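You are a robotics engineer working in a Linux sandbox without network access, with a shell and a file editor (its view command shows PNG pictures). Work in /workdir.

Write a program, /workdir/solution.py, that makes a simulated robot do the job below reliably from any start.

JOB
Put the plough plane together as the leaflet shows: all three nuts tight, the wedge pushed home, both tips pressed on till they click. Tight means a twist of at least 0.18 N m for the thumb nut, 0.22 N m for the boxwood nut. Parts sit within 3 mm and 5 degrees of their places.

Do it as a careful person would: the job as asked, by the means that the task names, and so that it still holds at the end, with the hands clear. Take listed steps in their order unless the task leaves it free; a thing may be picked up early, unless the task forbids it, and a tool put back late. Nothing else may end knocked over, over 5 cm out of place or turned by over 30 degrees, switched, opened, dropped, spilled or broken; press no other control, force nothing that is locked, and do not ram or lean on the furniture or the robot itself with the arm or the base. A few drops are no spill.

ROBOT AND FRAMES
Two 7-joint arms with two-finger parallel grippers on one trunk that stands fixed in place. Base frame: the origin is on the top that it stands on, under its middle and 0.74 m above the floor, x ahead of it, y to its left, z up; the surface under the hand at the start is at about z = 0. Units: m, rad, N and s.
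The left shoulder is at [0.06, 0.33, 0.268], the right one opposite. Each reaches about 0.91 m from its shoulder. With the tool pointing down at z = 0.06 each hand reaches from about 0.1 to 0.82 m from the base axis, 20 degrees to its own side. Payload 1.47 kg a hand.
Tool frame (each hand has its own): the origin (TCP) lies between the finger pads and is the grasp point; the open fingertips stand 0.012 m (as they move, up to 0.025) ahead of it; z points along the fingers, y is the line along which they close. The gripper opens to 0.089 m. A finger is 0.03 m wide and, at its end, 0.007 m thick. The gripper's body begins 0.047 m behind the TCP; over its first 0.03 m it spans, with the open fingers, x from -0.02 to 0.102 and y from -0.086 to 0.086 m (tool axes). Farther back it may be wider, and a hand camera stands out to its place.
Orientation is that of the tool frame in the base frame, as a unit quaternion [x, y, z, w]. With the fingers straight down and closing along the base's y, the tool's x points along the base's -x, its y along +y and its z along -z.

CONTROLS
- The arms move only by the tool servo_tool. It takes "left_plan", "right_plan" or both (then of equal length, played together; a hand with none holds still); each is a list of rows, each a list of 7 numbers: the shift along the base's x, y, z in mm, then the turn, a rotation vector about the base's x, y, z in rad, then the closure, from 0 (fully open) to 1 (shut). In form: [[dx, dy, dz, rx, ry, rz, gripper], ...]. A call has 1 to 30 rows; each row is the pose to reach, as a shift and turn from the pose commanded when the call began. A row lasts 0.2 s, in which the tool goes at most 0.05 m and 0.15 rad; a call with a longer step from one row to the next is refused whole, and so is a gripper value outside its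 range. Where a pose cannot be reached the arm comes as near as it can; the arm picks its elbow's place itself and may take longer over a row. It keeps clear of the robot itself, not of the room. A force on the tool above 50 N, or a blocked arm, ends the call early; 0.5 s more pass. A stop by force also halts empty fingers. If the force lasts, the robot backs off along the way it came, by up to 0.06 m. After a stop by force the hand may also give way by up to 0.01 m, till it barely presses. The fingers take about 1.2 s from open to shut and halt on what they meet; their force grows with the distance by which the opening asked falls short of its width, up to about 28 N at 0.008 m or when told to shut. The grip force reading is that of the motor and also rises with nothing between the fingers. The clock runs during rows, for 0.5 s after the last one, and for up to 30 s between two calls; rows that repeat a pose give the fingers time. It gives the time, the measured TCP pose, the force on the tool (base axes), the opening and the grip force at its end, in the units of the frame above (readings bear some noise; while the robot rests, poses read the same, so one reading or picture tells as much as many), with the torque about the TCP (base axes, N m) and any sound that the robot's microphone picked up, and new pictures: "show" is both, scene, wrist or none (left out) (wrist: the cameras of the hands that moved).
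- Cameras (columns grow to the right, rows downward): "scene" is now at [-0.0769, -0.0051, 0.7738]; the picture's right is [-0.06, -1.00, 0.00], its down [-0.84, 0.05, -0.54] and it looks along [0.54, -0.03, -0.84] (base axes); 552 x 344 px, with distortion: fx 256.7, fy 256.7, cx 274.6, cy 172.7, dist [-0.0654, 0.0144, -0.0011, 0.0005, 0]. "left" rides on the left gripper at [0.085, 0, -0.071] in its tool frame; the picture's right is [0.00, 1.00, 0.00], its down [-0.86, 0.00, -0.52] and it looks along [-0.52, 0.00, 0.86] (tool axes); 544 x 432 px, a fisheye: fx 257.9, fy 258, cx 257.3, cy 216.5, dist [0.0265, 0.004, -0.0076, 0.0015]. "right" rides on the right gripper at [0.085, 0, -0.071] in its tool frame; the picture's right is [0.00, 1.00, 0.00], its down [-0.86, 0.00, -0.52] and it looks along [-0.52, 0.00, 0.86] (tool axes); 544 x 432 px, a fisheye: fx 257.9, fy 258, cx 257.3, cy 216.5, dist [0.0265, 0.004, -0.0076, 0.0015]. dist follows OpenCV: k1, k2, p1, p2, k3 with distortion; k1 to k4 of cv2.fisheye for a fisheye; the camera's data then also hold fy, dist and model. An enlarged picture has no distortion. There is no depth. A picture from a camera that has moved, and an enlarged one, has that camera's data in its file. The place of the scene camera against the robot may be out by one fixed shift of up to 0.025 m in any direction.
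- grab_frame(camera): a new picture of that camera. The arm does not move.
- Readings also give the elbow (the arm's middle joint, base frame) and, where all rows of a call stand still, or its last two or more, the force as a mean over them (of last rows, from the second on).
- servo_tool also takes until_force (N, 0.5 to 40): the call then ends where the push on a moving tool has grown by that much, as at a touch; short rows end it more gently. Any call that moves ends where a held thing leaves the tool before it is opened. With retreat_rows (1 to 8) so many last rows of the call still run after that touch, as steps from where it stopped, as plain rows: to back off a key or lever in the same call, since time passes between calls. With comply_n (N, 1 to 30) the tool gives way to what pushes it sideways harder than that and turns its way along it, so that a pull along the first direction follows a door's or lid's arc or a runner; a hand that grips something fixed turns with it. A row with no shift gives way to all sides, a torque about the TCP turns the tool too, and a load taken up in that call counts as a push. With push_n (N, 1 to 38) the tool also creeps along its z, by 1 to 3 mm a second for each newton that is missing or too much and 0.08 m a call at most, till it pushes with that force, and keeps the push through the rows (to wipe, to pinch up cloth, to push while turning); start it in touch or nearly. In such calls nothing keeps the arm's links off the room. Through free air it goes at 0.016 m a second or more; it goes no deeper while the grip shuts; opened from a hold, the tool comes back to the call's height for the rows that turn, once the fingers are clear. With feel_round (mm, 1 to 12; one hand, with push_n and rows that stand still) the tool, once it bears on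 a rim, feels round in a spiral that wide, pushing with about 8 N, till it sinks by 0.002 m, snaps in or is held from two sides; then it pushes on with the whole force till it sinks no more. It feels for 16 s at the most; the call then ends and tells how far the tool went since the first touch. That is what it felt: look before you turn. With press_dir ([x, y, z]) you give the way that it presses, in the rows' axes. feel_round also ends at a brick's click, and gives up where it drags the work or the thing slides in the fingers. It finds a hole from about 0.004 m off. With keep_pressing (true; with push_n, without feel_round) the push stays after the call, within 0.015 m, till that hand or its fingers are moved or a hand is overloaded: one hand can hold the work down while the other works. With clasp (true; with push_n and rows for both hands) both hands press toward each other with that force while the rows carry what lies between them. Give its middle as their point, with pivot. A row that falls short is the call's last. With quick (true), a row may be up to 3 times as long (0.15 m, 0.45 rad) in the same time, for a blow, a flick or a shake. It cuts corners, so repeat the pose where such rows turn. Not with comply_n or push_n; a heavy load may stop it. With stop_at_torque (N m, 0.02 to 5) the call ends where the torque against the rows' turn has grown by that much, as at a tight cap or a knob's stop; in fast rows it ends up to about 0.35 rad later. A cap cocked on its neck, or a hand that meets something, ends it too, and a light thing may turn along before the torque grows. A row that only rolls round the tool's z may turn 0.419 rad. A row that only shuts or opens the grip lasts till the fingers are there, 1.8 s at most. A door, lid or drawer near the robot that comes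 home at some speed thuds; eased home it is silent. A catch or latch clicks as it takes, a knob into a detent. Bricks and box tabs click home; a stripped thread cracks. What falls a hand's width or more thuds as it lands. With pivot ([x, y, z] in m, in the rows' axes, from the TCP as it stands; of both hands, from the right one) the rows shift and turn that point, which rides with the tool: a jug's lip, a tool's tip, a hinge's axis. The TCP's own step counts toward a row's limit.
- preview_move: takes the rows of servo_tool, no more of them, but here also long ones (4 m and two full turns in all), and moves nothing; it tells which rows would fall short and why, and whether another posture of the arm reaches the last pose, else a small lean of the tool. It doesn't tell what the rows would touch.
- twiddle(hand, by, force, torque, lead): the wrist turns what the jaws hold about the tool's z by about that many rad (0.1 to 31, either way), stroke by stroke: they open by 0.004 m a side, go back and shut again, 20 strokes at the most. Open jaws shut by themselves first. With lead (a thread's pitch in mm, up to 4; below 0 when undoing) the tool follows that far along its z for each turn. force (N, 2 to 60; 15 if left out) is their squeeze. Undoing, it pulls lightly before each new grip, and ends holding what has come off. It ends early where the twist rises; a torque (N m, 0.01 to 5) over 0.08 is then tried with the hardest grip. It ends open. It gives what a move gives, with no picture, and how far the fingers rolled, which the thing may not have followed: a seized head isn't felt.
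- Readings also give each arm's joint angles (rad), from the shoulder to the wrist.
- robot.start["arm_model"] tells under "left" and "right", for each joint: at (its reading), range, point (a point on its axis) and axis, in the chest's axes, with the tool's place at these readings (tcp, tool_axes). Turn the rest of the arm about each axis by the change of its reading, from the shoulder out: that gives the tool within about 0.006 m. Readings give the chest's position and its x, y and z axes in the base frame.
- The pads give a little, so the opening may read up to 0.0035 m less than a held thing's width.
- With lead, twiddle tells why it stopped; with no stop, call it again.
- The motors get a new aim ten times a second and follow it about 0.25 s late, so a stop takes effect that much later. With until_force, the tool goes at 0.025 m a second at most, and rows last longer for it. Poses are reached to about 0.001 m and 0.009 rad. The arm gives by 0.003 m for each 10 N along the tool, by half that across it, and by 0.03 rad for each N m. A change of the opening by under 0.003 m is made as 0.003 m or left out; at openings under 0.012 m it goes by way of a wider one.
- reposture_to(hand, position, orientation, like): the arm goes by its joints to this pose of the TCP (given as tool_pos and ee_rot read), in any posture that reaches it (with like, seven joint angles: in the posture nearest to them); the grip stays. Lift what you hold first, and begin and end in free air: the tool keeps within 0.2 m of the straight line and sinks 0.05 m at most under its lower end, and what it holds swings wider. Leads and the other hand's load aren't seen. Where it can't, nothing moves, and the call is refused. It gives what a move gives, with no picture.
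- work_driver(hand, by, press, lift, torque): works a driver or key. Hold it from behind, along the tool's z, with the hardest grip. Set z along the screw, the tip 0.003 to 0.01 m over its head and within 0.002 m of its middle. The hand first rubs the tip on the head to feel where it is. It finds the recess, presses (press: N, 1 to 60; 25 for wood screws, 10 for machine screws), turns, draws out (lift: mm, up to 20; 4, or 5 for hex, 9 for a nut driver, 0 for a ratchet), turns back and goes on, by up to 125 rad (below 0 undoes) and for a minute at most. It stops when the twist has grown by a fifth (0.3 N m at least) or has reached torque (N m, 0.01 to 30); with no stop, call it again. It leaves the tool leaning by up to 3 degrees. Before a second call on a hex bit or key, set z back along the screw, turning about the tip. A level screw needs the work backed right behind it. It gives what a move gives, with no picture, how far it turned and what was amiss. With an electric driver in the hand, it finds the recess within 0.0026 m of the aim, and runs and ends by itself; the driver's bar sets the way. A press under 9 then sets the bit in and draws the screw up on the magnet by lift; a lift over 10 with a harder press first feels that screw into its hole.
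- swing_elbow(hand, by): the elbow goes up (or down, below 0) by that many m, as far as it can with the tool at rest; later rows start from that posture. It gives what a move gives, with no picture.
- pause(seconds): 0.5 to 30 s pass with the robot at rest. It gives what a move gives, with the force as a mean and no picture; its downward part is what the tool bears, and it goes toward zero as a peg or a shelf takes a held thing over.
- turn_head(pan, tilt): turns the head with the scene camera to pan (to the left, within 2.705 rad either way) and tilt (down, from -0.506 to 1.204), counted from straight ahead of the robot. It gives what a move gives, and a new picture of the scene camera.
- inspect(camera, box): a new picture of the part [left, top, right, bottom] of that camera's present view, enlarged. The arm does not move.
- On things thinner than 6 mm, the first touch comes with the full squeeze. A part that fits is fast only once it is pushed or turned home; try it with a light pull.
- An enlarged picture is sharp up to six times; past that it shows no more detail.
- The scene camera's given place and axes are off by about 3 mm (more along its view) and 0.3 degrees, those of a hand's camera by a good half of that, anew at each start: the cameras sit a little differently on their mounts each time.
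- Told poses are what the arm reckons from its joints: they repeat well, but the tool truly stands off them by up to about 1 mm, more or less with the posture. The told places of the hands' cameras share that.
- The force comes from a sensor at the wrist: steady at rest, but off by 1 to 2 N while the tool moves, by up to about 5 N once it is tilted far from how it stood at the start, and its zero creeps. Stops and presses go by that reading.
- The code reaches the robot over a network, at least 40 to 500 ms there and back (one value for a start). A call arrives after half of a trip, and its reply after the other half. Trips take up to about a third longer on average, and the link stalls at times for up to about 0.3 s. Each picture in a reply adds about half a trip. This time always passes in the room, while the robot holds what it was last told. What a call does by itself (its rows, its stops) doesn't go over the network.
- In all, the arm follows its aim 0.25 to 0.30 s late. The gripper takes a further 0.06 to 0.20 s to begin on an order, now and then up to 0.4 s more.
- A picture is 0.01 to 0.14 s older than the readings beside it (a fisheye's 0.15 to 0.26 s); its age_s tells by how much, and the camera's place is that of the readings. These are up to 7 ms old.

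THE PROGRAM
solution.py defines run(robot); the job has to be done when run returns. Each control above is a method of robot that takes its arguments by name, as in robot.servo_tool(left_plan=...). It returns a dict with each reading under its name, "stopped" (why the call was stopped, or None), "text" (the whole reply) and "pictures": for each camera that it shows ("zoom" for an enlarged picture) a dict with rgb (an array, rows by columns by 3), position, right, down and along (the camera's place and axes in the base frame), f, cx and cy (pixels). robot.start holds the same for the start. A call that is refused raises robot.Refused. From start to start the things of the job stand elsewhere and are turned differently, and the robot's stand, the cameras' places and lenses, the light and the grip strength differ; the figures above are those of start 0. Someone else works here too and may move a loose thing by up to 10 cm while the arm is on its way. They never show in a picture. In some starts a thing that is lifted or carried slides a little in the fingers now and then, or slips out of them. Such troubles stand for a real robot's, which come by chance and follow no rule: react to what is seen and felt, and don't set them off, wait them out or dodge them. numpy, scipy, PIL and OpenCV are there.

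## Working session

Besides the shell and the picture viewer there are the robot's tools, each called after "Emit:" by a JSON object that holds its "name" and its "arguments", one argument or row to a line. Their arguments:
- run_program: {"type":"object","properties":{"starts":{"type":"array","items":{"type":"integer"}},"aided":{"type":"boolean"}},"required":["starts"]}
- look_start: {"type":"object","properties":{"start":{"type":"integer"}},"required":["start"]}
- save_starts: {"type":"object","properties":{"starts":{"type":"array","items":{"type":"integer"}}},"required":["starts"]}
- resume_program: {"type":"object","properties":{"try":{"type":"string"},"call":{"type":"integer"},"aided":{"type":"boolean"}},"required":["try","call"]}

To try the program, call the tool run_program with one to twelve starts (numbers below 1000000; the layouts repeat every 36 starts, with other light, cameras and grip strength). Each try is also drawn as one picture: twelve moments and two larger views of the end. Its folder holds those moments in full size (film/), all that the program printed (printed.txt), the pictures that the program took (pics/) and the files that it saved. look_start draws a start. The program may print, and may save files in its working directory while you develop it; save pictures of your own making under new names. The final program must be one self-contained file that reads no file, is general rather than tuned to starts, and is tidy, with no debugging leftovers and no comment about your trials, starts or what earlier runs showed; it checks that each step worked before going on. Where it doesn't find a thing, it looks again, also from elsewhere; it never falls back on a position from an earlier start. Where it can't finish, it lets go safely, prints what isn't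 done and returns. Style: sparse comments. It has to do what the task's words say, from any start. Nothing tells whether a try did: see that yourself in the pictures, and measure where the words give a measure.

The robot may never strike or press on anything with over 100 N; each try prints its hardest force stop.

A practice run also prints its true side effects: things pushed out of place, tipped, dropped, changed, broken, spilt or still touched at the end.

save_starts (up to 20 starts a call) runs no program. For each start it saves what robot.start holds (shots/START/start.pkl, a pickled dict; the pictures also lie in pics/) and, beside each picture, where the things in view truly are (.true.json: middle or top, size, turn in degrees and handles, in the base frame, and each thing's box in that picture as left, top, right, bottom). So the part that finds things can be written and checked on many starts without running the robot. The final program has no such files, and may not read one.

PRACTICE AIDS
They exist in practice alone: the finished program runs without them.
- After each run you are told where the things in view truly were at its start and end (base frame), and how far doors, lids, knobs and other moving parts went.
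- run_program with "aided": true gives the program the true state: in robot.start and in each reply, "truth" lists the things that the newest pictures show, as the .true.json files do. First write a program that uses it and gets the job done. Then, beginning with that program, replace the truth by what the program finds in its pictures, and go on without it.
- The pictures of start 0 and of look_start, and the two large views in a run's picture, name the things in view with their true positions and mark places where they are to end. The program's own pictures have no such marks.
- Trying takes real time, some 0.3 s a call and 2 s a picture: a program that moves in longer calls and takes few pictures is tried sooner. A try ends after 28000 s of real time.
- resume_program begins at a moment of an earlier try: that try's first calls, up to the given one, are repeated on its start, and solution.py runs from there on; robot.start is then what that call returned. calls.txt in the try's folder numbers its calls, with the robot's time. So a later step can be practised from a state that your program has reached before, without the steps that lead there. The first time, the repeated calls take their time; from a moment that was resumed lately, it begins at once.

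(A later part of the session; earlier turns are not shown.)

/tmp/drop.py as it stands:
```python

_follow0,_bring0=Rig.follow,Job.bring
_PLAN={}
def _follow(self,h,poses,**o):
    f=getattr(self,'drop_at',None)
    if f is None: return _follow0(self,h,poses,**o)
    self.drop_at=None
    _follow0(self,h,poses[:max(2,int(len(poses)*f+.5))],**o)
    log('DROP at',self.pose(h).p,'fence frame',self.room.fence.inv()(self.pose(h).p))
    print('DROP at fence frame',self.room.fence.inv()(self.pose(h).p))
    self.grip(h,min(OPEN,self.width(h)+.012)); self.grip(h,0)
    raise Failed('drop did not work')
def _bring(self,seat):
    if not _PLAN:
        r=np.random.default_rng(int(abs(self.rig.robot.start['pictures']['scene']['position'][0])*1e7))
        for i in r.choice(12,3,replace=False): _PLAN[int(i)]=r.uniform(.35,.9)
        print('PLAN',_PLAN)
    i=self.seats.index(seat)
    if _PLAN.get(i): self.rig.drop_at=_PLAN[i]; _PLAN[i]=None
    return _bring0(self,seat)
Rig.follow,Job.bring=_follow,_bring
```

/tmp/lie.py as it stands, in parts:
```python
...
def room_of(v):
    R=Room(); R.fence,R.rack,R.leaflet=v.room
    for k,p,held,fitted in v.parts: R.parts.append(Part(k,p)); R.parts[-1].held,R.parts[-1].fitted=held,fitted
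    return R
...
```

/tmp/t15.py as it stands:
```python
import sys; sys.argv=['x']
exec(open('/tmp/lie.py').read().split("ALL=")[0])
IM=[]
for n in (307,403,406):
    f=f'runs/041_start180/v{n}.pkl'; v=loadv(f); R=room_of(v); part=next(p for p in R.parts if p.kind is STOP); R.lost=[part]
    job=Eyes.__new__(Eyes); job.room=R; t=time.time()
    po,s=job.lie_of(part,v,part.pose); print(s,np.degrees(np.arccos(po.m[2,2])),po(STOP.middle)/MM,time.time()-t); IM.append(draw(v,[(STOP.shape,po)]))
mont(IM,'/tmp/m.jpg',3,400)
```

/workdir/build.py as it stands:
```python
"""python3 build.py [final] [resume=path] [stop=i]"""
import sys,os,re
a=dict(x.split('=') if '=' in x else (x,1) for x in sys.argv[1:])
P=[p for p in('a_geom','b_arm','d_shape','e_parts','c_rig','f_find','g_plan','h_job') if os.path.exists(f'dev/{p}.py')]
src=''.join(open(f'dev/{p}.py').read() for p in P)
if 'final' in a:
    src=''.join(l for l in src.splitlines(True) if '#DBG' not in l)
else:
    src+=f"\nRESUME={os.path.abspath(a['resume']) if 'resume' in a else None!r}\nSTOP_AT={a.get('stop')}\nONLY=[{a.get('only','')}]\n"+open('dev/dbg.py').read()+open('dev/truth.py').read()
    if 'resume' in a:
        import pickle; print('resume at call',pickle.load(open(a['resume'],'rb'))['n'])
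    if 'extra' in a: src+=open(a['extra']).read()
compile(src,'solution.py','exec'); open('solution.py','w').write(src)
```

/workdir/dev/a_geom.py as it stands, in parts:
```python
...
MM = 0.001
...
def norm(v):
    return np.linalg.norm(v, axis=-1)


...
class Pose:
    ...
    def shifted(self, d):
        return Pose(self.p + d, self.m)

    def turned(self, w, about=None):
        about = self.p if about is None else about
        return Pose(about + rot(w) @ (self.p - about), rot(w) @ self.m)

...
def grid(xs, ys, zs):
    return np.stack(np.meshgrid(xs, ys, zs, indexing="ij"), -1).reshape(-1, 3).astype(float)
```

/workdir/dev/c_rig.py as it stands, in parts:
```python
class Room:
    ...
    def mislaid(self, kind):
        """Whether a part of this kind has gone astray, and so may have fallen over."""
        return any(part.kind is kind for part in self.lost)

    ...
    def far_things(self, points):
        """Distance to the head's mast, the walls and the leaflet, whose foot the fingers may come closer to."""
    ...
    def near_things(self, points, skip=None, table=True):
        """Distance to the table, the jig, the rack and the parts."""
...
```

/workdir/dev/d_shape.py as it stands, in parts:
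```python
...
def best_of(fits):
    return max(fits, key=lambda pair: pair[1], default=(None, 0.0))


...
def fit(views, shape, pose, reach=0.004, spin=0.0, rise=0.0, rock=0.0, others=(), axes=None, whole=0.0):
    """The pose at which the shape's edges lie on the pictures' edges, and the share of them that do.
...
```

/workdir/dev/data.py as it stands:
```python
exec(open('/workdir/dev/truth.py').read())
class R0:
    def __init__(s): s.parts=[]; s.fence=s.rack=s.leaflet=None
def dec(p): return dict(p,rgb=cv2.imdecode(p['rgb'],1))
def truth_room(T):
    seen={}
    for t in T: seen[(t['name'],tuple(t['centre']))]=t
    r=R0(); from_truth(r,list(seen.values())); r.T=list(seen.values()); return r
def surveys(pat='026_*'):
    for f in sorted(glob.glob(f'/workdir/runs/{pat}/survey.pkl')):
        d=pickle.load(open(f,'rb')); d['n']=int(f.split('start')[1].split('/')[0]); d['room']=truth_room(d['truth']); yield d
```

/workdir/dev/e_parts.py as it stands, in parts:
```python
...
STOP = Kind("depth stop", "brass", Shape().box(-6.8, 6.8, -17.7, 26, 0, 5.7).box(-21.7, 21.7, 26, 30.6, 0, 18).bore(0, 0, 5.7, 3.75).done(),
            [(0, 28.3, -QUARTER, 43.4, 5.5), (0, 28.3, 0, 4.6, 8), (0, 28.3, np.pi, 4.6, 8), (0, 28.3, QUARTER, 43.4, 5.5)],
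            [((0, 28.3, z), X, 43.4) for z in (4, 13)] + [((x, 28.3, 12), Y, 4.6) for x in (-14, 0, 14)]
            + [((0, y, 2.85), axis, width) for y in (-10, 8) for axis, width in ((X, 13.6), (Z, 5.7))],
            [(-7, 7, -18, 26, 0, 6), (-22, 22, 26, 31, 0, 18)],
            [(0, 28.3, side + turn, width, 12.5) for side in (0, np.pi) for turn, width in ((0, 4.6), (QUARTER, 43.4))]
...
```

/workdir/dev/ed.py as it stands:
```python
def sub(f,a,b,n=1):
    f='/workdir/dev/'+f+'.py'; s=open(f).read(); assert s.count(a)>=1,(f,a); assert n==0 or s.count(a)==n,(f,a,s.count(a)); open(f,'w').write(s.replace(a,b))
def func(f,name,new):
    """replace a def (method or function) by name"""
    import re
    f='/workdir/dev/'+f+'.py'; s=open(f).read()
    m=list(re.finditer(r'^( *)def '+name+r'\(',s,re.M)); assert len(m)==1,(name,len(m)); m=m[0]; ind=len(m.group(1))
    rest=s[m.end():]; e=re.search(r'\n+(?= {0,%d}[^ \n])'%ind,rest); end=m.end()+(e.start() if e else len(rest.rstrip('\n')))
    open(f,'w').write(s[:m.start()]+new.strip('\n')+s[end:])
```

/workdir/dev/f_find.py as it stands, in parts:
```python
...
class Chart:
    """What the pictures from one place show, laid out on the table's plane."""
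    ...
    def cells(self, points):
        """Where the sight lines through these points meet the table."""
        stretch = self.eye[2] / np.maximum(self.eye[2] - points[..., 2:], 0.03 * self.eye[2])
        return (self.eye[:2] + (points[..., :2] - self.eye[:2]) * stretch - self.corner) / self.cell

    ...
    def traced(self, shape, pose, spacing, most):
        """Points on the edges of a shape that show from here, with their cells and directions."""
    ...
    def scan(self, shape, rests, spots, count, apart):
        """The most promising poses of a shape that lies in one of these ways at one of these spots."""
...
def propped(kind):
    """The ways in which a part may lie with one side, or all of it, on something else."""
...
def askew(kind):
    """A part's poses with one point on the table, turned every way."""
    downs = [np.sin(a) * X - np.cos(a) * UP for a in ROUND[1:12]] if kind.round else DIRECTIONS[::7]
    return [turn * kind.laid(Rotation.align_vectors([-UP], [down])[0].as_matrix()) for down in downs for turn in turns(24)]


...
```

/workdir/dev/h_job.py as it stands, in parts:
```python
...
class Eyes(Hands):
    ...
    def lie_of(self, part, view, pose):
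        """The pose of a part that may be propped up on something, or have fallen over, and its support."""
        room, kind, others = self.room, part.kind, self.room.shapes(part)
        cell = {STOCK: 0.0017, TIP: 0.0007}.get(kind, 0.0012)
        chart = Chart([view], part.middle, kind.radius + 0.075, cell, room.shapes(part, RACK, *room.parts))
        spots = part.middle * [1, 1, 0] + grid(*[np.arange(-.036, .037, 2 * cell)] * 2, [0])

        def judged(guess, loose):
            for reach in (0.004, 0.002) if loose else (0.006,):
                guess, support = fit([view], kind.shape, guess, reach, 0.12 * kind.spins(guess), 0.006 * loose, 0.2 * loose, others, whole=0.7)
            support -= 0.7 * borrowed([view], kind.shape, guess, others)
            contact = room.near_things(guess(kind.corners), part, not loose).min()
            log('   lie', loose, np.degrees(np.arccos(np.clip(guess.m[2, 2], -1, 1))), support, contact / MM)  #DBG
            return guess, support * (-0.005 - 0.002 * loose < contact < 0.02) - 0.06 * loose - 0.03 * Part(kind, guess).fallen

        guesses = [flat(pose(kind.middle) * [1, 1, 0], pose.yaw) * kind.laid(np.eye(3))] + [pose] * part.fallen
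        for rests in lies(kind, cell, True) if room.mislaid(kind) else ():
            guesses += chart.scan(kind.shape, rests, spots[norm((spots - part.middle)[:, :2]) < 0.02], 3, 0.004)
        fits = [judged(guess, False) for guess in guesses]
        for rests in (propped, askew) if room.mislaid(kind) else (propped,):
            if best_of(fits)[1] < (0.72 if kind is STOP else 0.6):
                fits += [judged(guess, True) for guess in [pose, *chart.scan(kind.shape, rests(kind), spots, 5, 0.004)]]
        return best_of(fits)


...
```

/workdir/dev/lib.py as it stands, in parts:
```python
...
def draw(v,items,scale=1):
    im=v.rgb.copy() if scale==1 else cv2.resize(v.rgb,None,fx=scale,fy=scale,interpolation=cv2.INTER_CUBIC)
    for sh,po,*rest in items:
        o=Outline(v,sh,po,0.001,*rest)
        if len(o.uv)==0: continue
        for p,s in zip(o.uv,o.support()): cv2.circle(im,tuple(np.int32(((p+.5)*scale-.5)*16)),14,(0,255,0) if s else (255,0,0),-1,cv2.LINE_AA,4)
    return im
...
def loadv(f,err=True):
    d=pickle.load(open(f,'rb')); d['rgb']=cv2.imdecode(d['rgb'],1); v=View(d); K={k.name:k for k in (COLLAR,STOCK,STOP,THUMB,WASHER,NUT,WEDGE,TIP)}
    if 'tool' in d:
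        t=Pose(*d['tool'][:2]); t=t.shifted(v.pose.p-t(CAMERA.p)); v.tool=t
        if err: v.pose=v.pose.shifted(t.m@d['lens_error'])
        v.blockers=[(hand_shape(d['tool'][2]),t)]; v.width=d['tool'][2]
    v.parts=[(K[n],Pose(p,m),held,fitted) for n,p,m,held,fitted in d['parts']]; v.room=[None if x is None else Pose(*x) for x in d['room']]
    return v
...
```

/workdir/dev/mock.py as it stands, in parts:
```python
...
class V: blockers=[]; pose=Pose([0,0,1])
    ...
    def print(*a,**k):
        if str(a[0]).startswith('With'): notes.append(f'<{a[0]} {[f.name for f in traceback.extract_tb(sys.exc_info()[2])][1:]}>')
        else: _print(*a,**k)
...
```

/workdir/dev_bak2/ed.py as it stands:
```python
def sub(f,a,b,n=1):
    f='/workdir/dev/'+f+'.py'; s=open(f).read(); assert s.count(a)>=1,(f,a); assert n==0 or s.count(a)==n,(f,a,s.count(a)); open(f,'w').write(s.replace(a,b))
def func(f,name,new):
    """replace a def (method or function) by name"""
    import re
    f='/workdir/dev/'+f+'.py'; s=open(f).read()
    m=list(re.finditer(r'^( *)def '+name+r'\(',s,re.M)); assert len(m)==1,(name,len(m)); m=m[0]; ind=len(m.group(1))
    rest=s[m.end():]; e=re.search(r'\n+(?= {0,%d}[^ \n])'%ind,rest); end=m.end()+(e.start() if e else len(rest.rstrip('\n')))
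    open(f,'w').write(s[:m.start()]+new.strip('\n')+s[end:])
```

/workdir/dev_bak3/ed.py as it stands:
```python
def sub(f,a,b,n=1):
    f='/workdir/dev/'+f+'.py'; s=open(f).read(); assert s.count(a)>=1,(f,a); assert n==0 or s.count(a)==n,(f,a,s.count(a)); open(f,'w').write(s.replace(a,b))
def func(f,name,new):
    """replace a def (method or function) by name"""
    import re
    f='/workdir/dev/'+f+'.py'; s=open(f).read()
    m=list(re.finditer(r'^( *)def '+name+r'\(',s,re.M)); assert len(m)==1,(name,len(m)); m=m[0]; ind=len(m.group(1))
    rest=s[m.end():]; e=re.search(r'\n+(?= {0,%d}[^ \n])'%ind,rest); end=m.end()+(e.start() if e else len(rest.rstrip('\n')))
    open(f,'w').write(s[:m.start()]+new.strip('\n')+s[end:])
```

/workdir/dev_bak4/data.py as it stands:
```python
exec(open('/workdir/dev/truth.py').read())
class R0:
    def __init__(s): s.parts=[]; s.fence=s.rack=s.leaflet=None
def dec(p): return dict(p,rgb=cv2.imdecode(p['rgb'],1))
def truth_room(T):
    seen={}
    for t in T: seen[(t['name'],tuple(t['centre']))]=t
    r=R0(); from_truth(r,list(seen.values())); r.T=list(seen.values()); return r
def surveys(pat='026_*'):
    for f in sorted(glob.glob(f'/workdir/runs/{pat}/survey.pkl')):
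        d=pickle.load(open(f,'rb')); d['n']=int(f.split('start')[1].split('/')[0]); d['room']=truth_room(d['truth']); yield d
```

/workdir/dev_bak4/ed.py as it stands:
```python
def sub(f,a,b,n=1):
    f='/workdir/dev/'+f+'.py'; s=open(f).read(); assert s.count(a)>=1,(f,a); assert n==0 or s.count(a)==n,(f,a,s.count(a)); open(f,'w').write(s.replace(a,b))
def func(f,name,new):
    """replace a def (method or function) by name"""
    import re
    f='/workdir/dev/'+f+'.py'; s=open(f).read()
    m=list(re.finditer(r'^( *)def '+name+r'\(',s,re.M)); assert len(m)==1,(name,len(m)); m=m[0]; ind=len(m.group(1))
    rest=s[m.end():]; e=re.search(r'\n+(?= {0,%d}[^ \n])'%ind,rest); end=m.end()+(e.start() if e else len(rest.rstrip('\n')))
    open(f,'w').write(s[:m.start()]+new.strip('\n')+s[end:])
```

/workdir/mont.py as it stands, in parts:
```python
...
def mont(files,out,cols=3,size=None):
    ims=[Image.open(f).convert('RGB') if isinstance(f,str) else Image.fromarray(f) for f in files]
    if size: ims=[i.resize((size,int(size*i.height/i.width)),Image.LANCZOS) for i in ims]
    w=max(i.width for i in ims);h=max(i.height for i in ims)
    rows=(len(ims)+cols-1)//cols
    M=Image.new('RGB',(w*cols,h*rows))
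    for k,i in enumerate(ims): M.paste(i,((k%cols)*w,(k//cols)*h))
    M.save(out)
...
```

View /tmp/m.jpg

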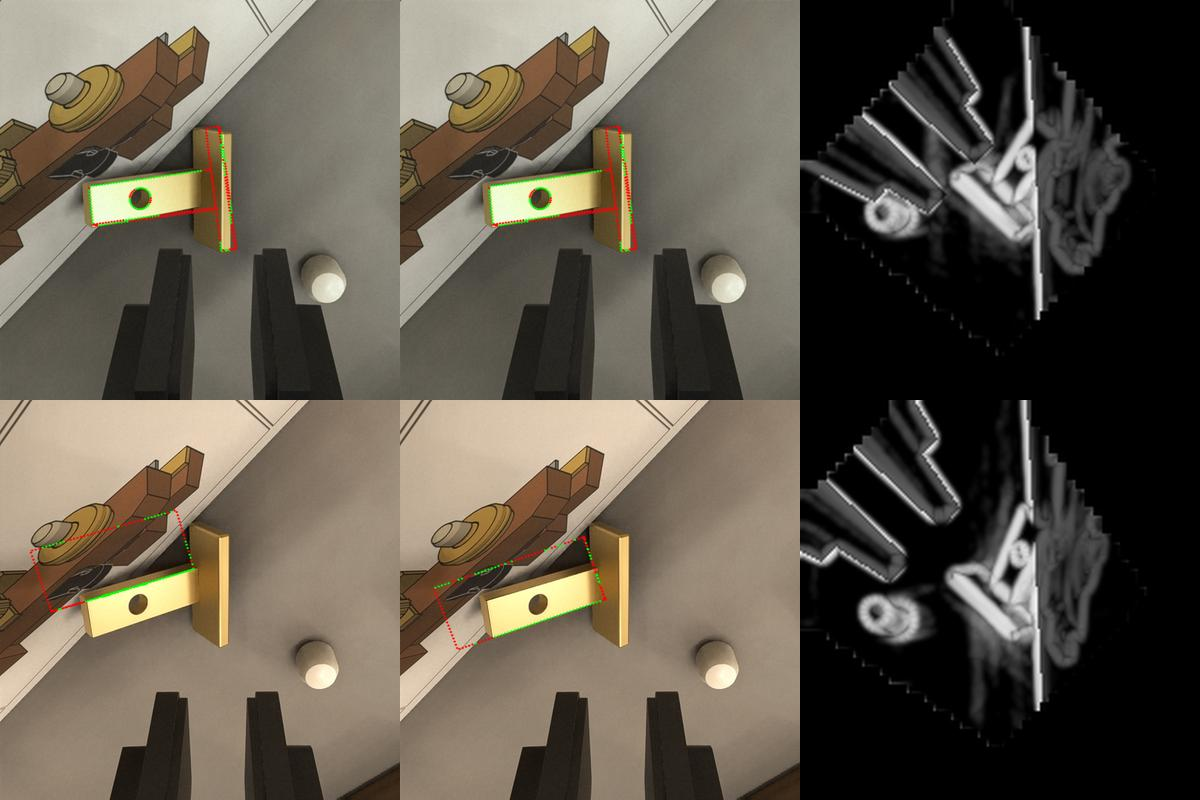

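```bash
cd /workdir && cat > /tmp/t17.py <<'E'
import sys; sys.argv=['x']
exec(open('/tmp/lie.py').read().split("ALL=")[0])
IM=[]; rng=np.random.default_rng(0)
for n in (307,403,406):
    f=f'runs/041_start180/v{n}.pkl'; v=loadv(f); R=room_of(v); part=next(p for p in R.parts if p.kind is STOP); R.lost=[part]; t=time.time()
    chart = Chart([v], part.middle, STOP.radius + 0.075, .0007, [])
    spots = part.middle * [1, 1, 0] + grid(*[np.arange(-.03, .031, 2 * .0009)] * 2, [0]); chart.scores=[]
    def J(g):
        for reach in (.004,.002): g,s=fit([v],STOP.shape,g,reach,.12,.006,.2,whole=.7)
        return g,s
    G=chart.scan(STOP.shape,askew(STOP),spots,8,.003); F=[J(g) for g in G]
    print(n,time.time()-t,[(round(a,2),round(s,2),g.m[2].round(1).tolist()) for a,(g,s) in zip(chart.scores,F)])
    for g0 in G[:3]:
        b=J(g0)
        for i in range(25):
            g=b[0].turned(rng.normal(size=3)*.2,b[0](STOP.middle)); b=best_of([b,J(g)])
        print('   ',round(b[1],2),b[0](STOP.middle)/MM,b[0].m[2],b[0](STOP.corners)[:,2].min()/MM,time.time()-t); IM.append(draw(v,[(STOP.shape,b[0])]))
mont(IM,'/tmp/m.jpg',3,300)
E
python3 /tmp/t17.py
```

```text
307 27.046716451644897 [(np.float64(0.57), np.float64(0.42), [-0.4, 0.0, -0.9]), (np.float64(0.57), np.float64(0.36), [-0.5, 0.9, 0.0]), (np.float64(0.56), np.float64(0.47), [0.2, -0.9, 0.5]), (np.float64(0.56), np.float64(0.58), [-0.5, 0.9, 0.0]), (np.float64(0.55), np.float64(0.65), [-0.5, 0.9, 0.0]), (np.float64(0.55), np.float64(0.5), [0.2, 0.2, 1.0]), (np.float64(0.54), np.float64(0.64), [-0.4, 0.9, 0.0]), (np.float64(0.54), np.float64(0.58), [-0.0, -0.6, -0.8])]
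    0.57 [573.49 262.24   4.45] [-0.17 -0.78 -0.6 ] -23.57318989965772 30.22539186477661
    0.6 [604.74 262.    28.62] [-0.8   0.59  0.02] 8.660756230480601 34.1579704284668
    0.91 [583.36 257.7   18.98] [-0.   -0.61  0.79] -2.923911726427152 38.1620454788208
403 13.417903661727905 [(np.float64(0.57), np.float64(0.4), [0.4, -0.9, 0.3]), (np.float64(0.57), np.float64(0.43), [0.2, 0.9, -0.3]), (np.float64(0.57), np.float64(0.38), [0.6, 0.7, -0.3]), (np.float64(0.56), np.float64(0.73), [0.5, -0.8, 0.4]), (np.float64(0.54), np.float64(0.7), [0.3, 0.9, -0.4]), (np.float64(0.53), np.float64(0.64), [0.3, 0.9, -0.4]), (np.float64(0.53), np.float64(0.37), [-1.0, -0.1, 0.3]), (np.float64(0.52), np.float64(0.66), [0.4, -0.8, 0.4])]
    0.49 [591.52 258.25  31.61] [ 0.31 -0.88  0.36] 0.4426199570478767 17.63936471939087
    0.72 [584.66 276.32  16.34] [ 0.27  0.89 -0.36] -5.8701702829450015 20.160139322280884
    0.62 [572.27 269.28  20.69] [ 0.71  0.57 -0.41] 3.4417754111340932 23.0260169506073
406 21.927489042282104 [(np.float64(0.59), np.float64(0.32), [0.4, 0.9, 0.2]), (np.float64(0.58), np.float64(0.48), [-0.1, 1.0, 0.0]), (np.float64(0.58), np.float64(0.37), [-0.3, 0.9, 0.1]), (np.float64(0.58), np.float64(0.37), [0.3, 0.9, 0.3]), (np.float64(0.58), np.float64(0.48), [-0.0, 1.0, 0.0]), (np.float64(0.57), np.float64(0.33), [-0.2, 1.0, 0.1]), (np.float64(0.57), np.float64(0.34), [-0.2, 1.0, 0.1]), (np.float64(0.56), np.float64(0.34), [-0.2, 0.0, -1.0])]
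    0.64 [588.2  257.94  14.71] [-0.03  0.96 -0.29] -7.616483917692226 24.466107845306396
    0.66 [637.4  264.05  30.71] [-0.04  1.    0.05] 5.870714678677031 27.642650842666626
    0.65 [629.55 263.79  31.38] [-0.44  0.9   0.05] 6.27119126161688 31.01391863822937
```

```bash
cd /workdir && cat > /tmp/t18.py <<'E'
import sys; sys.argv=['x']
exec(open('/tmp/lie.py').read().split("ALL=")[0])
IM=[]; rng=np.random.default_rng(0)
def scores(self,shape,rests,spots):
    centre=spots.mean(0); offsets=((spots-centre)[:,:2]/self.cell).astype(np.float32); out=[]
    for rest in rests:
        points,at,layer=self.traced(shape,rest.shifted(centre),2*self.cell,1200)
        stretch=(self.eye[2]/(self.eye[2]-points[:,2:])).astype(np.float32)
        at=np.clip((at+.5).astype(np.float32)+offsets[:,None]*stretch,0,self.size-1).astype(np.int32)
        e=self.edges[layer,at[...,0],at[...,1]].mean(1); i=e.argmax()
        a=np.int32(self.cells(points)); n=len(np.unique(a//2@[1000,1]))
        out.append((e[i],n,rest.shifted(spots[i])))
    return out
for n in (307,403,406):
    f=f'runs/041_start180/v{n}.pkl'; v=loadv(f); R=room_of(v); part=next(p for p in R.parts if p.kind is STOP); R.lost=[part]; t=time.time()
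    chart = Chart([v], part.middle, STOP.radius + 0.075, .0012, [])
    spots = part.middle * [1, 1, 0] + grid(*[np.arange(-.03, .031, .0024)] * 2, [0])
    def J(g):
        for reach in (.004,.002): g,s=fit([v],STOP.shape,g,reach,.12,.006,.2,whole=.7)
        return g,s
    S=scores(chart,STOP.shape,askew(STOP),spots)
    for name,key in (('plain',lambda x:x[0]),('sqrt',lambda x:x[0]*x[1]**.5),('sum',lambda x:(x[0]-.25)*x[1])):
        S.sort(key=key,reverse=True)
        print(n,name,[i for i,x in enumerate(S) if x[2].m[2]@[0,-.61,.79]>.97 and norm(x[2](STOP.middle)-[.586,.259,.022])<.008][:3],[(round(s,2),round(g.m[2]@[0,-.61,.79],2)) for x in S[:8] for g,s in [J(x[2])]].__repr__().replace('np.float64',''))
E
python3 /tmp/t18.py
```

```text
307 plain [] [((0.47), (0.9)), ((0.28), (-0.9)), ((0.58), (-0.22)), ((0.02), (-0.56)), ((0.41), (-0.77)), ((0.03), (-0.55)), ((0.42), (-0.74)), ((0.06), (-0.43))]
307 sqrt [] [((0.58), (-0.22)), ((0.3), (0.95)), ((0.91), (1.0)), ((0.31), (-0.67)), ((0.58), (-0.22)), ((0.53), (-0.3)), ((0.32), (0.88)), ((0.84), (1.0))]
307 sum [] [((0.58), (-0.22)), ((0.3), (0.95)), ((0.91), (1.0)), ((0.31), (-0.67)), ((0.58), (-0.22)), ((0.53), (-0.3)), ((0.32), (0.88)), ((0.84), (1.0))]
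403 plain [] [((0.56), (0.25)), ((0.59), (0.78)), ((0.38), (0.65)), ((0.49), (0.82)), ((0.4), (0.82)), ((0.27), (-0.34)), ((0.25), (0.27)), ((0.45), (0.78))]
403 sqrt [] [((0.4), (0.82)), ((0.47), (-0.35)), ((0.36), (-0.32)), ((0.33), (0.78)), ((0.48), (-0.37)), ((0.3), (0.92)), ((0.83), (1.0)), ((0.44), (-0.51))]
403 sum [] [((0.47), (-0.35)), ((0.4), (0.82)), ((0.36), (-0.32)), ((0.33), (0.78)), ((0.48), (-0.37)), ((0.3), (0.92)), ((0.83), (1.0)), ((0.44), (-0.51))]
406 plain [] [((0.6), (-0.72)), ((0.71), (0.99)), ((0.38), (0.68)), ((0.3), (-0.61)), ((0.16), (-0.53)), ((0.57), (-0.22)), ((0.11), (-0.6)), ((0.16), (-0.5))]
406 sqrt [] [((0.57), (-0.22)), ((0.3), (0.94)), ((0.81), (1.0)), ((0.52), (-0.42)), ((0.44), (-0.95)), ((0.32), (0.94)), ((0.19), (0.55)), ((0.36), (-0.83))]
406 sum [] [((0.57), (-0.22)), ((0.3), (0.94)), ((0.81), (1.0)), ((0.52), (-0.42)), ((0.19), (0.55)), ((0.32), (0.94)), ((0.44), (-0.95)), ((0.36), (-0.83))]
```

```bash
cd /workdir && python3 - <<'E'
exec(open('/workdir/dev/ed.py').read())
func('f_find','scan','''
    def evidence(self, shape, rest, spots, spacing=4):
        """How well the edges of a shape match at each of some spots close together, and how many cells they take up."""
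        centre = spots.mean(0)
        points, cells, layer = self.traced(shape, rest.shifted(centre), spacing * self.cell, 480 // spacing)
        offsets = ((spots - centre)[:, None, :2] / self.cell).astype(np.float32)
        stretch = (self.eye[2] / (self.eye[2] - points[:, 2:])).astype(np.float32)
        at = np.clip((cells + 0.5).astype(np.float32) + offsets * stretch, 0, self.size - 1).astype(np.int32)
        seen = self.open[at[..., 0], at[..., 1]]
        score = (self.edges[layer, at[..., 0], at[..., 1]] * seen).sum(1) / np.maximum(seen.sum(1), 0.7 * len(points) + 1)
        return score, len(np.unique(cells // spacing @ [1000, 1]))

    def scan(self, shape, rests, spots, count, apart):
        """The most promising poses of a shape that lies in one of these ways, each at a spot of its own."""
        best, which, out = np.zeros(len(spots)), np.zeros(len(spots), int), []
        groups = np.floor(spots[:, :2] / (0.3 * self.eye[2])) @ [1000, 1]
        for group, (i, rest) in product(np.unique(groups), enumerate(rests)):
            chosen = np.flatnonzero(groups == group)
            score = self.evidence(shape, rest, spots[chosen])[0]
            better = score > best[chosen]
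            which[chosen[better]], best[chosen[better]] = i, score[better]
        while len(out) < count and best.max(initial=0) > 0.12:
            i = np.argmax(best)
            out.append(rests[which[i]].shifted(spots[i]))
            self.scores = getattr(self, 'scores', []) + [best[i]]  #DBG
            best[norm(spots - spots[i]) < apart] = 0
        return out

    def rank(self, shape, rests, spots, count):
        """The ways of lying that account for the most edges, each at its best spot."""
        found = [(score.max() * size ** 0.5, rest.shifted(spots[score.argmax()]))
                 for rest in rests for score, size in [self.evidence(shape, rest, spots, 2)]]
        return [pose for _, pose in sorted(found, key=lambda pair: -pair[0])[:count]]
''')
sub('h_job','''        for rests in (propped, askew) if room.mislaid(kind) else (propped,):
            if best_of(fits)[1] < (0.72 if kind is STOP else 0.6):
                fits += [judged(guess, True) for guess in [pose, *chart.scan(kind.shape, rests(kind), spots, 5, 0.004)]]
''','''        enough = 0.72 if kind is STOP else 0.6
        if best_of(fits)[1] < enough:
            fits += [judged(guess, True) for guess in [pose, *chart.scan(kind.shape, propped(kind), spots, 5, 0.004)]]
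        if best_of(fits)[1] < enough and room.mislaid(kind):
            fits += [judged(guess, True) for guess in chart.rank(kind.shape, askew(kind), spots, 16)]
''')
E
python3 /tmp/t15.py
```

```text
0.3999674267100978 89.98673795305534 [596.3  244.95  24.15] 44.23215842247009
0.5361971830985915 89.98673758714955 [600.42 256.28  24.15] 24.407313108444214
0.3860839160839161 89.98673768209653 [605.41 254.87  24.15] 27.48820686340332
```

```bash
cd /workdir && python3 - <<'E'
exec(open('/workdir/dev/ed.py').read())
sub('h_job',"contact = room.near_things(guess(kind.corners), part, not loose).min()","contact = min(room.near_things(guess(kind.corners), part, not loose).min(), room.far_things(guess(kind.corners)).min())")
E
python3 /tmp/t15.py
```

```text
0.8245077720207254 37.40950391586125 [583.36 257.7   18.98] 9.614358186721802
0.8424675324675324 37.419131207071686 [585.59 258.16  20.95] 5.916285753250122
0.7678947368421052 37.39271721186175 [583.3  257.62  18.84] 5.123747825622559
```

```bash
cd /workdir && sed -i 's/r.choice(12,3,replace=False): _PLAN\[int(i)\]=r.uniform(.35,.9)/r.choice(12,5,replace=False): _PLAN[int(i)]=round(r.uniform(.1,.7),2)/' /tmp/drop.py && (python3 dev/reg.py -0 > /tmp/r0.txt 2>&1 & python3 dev/reg.py -1 -l > /tmp/r1.txt 2>&1; wait); cat /tmp/r0.txt /tmp/r1.txt; python3 build.py extra=/tmp/drop.py; rm -rf dev_bak5; cp -r dev dev_bak5
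```

```text
37 6 leaf 3 rack 1; stop 0.73 e1 t20 MISSING ['boxwood nut'] 20s
44 6 leaf 4 rack 1; stop 0.72 e5 t24 MISSING [] 13s
46 6 leaf 4 rack 1; stop 0.57 e3 a3 t25 MISSING ['boxwood nut'] 13s
53 6 leaf 3 rack 2; collar 0.66 e1; stop 0.70 e4 t4 MISSING [] 15s
60 6 leaf 3 rack 1 MISSING [] 14s
71 6 leaf 2 rack 1; stop 0.69 e5 a2 t27; nut 0.53 e1 MISSING [] 16s
38 6 leaf 1 rack 0; tip 0.76 e3 t180 !!!; nut 0.70 e1 t180 !!! MISSING [] 45s
45 6 leaf 3 rack 1; tip 0.77 e3 t180 !!! MISSING [] 37s
49 6 leaf 4 rack 1; tip 0.79 e3 t180 !!!; tip 0.78 e3 t180 !!!; nut 0.73 e1 t180 !!! MISSING [] 35s
57 6 leaf 2 rack 0 MISSING ['arm tip'] 39s
65 6 leaf 2 rack 0; nut 0.76 e0 t180 !!!; collar 0.66 e0; stop 0.82 e14 !!! MISSING [] 43s
72 6 leaf 5 rack 2; tip 0.74 e3 t180 !!!; tip 0.70 e2 t180 !!! MISSING [] 37s
```

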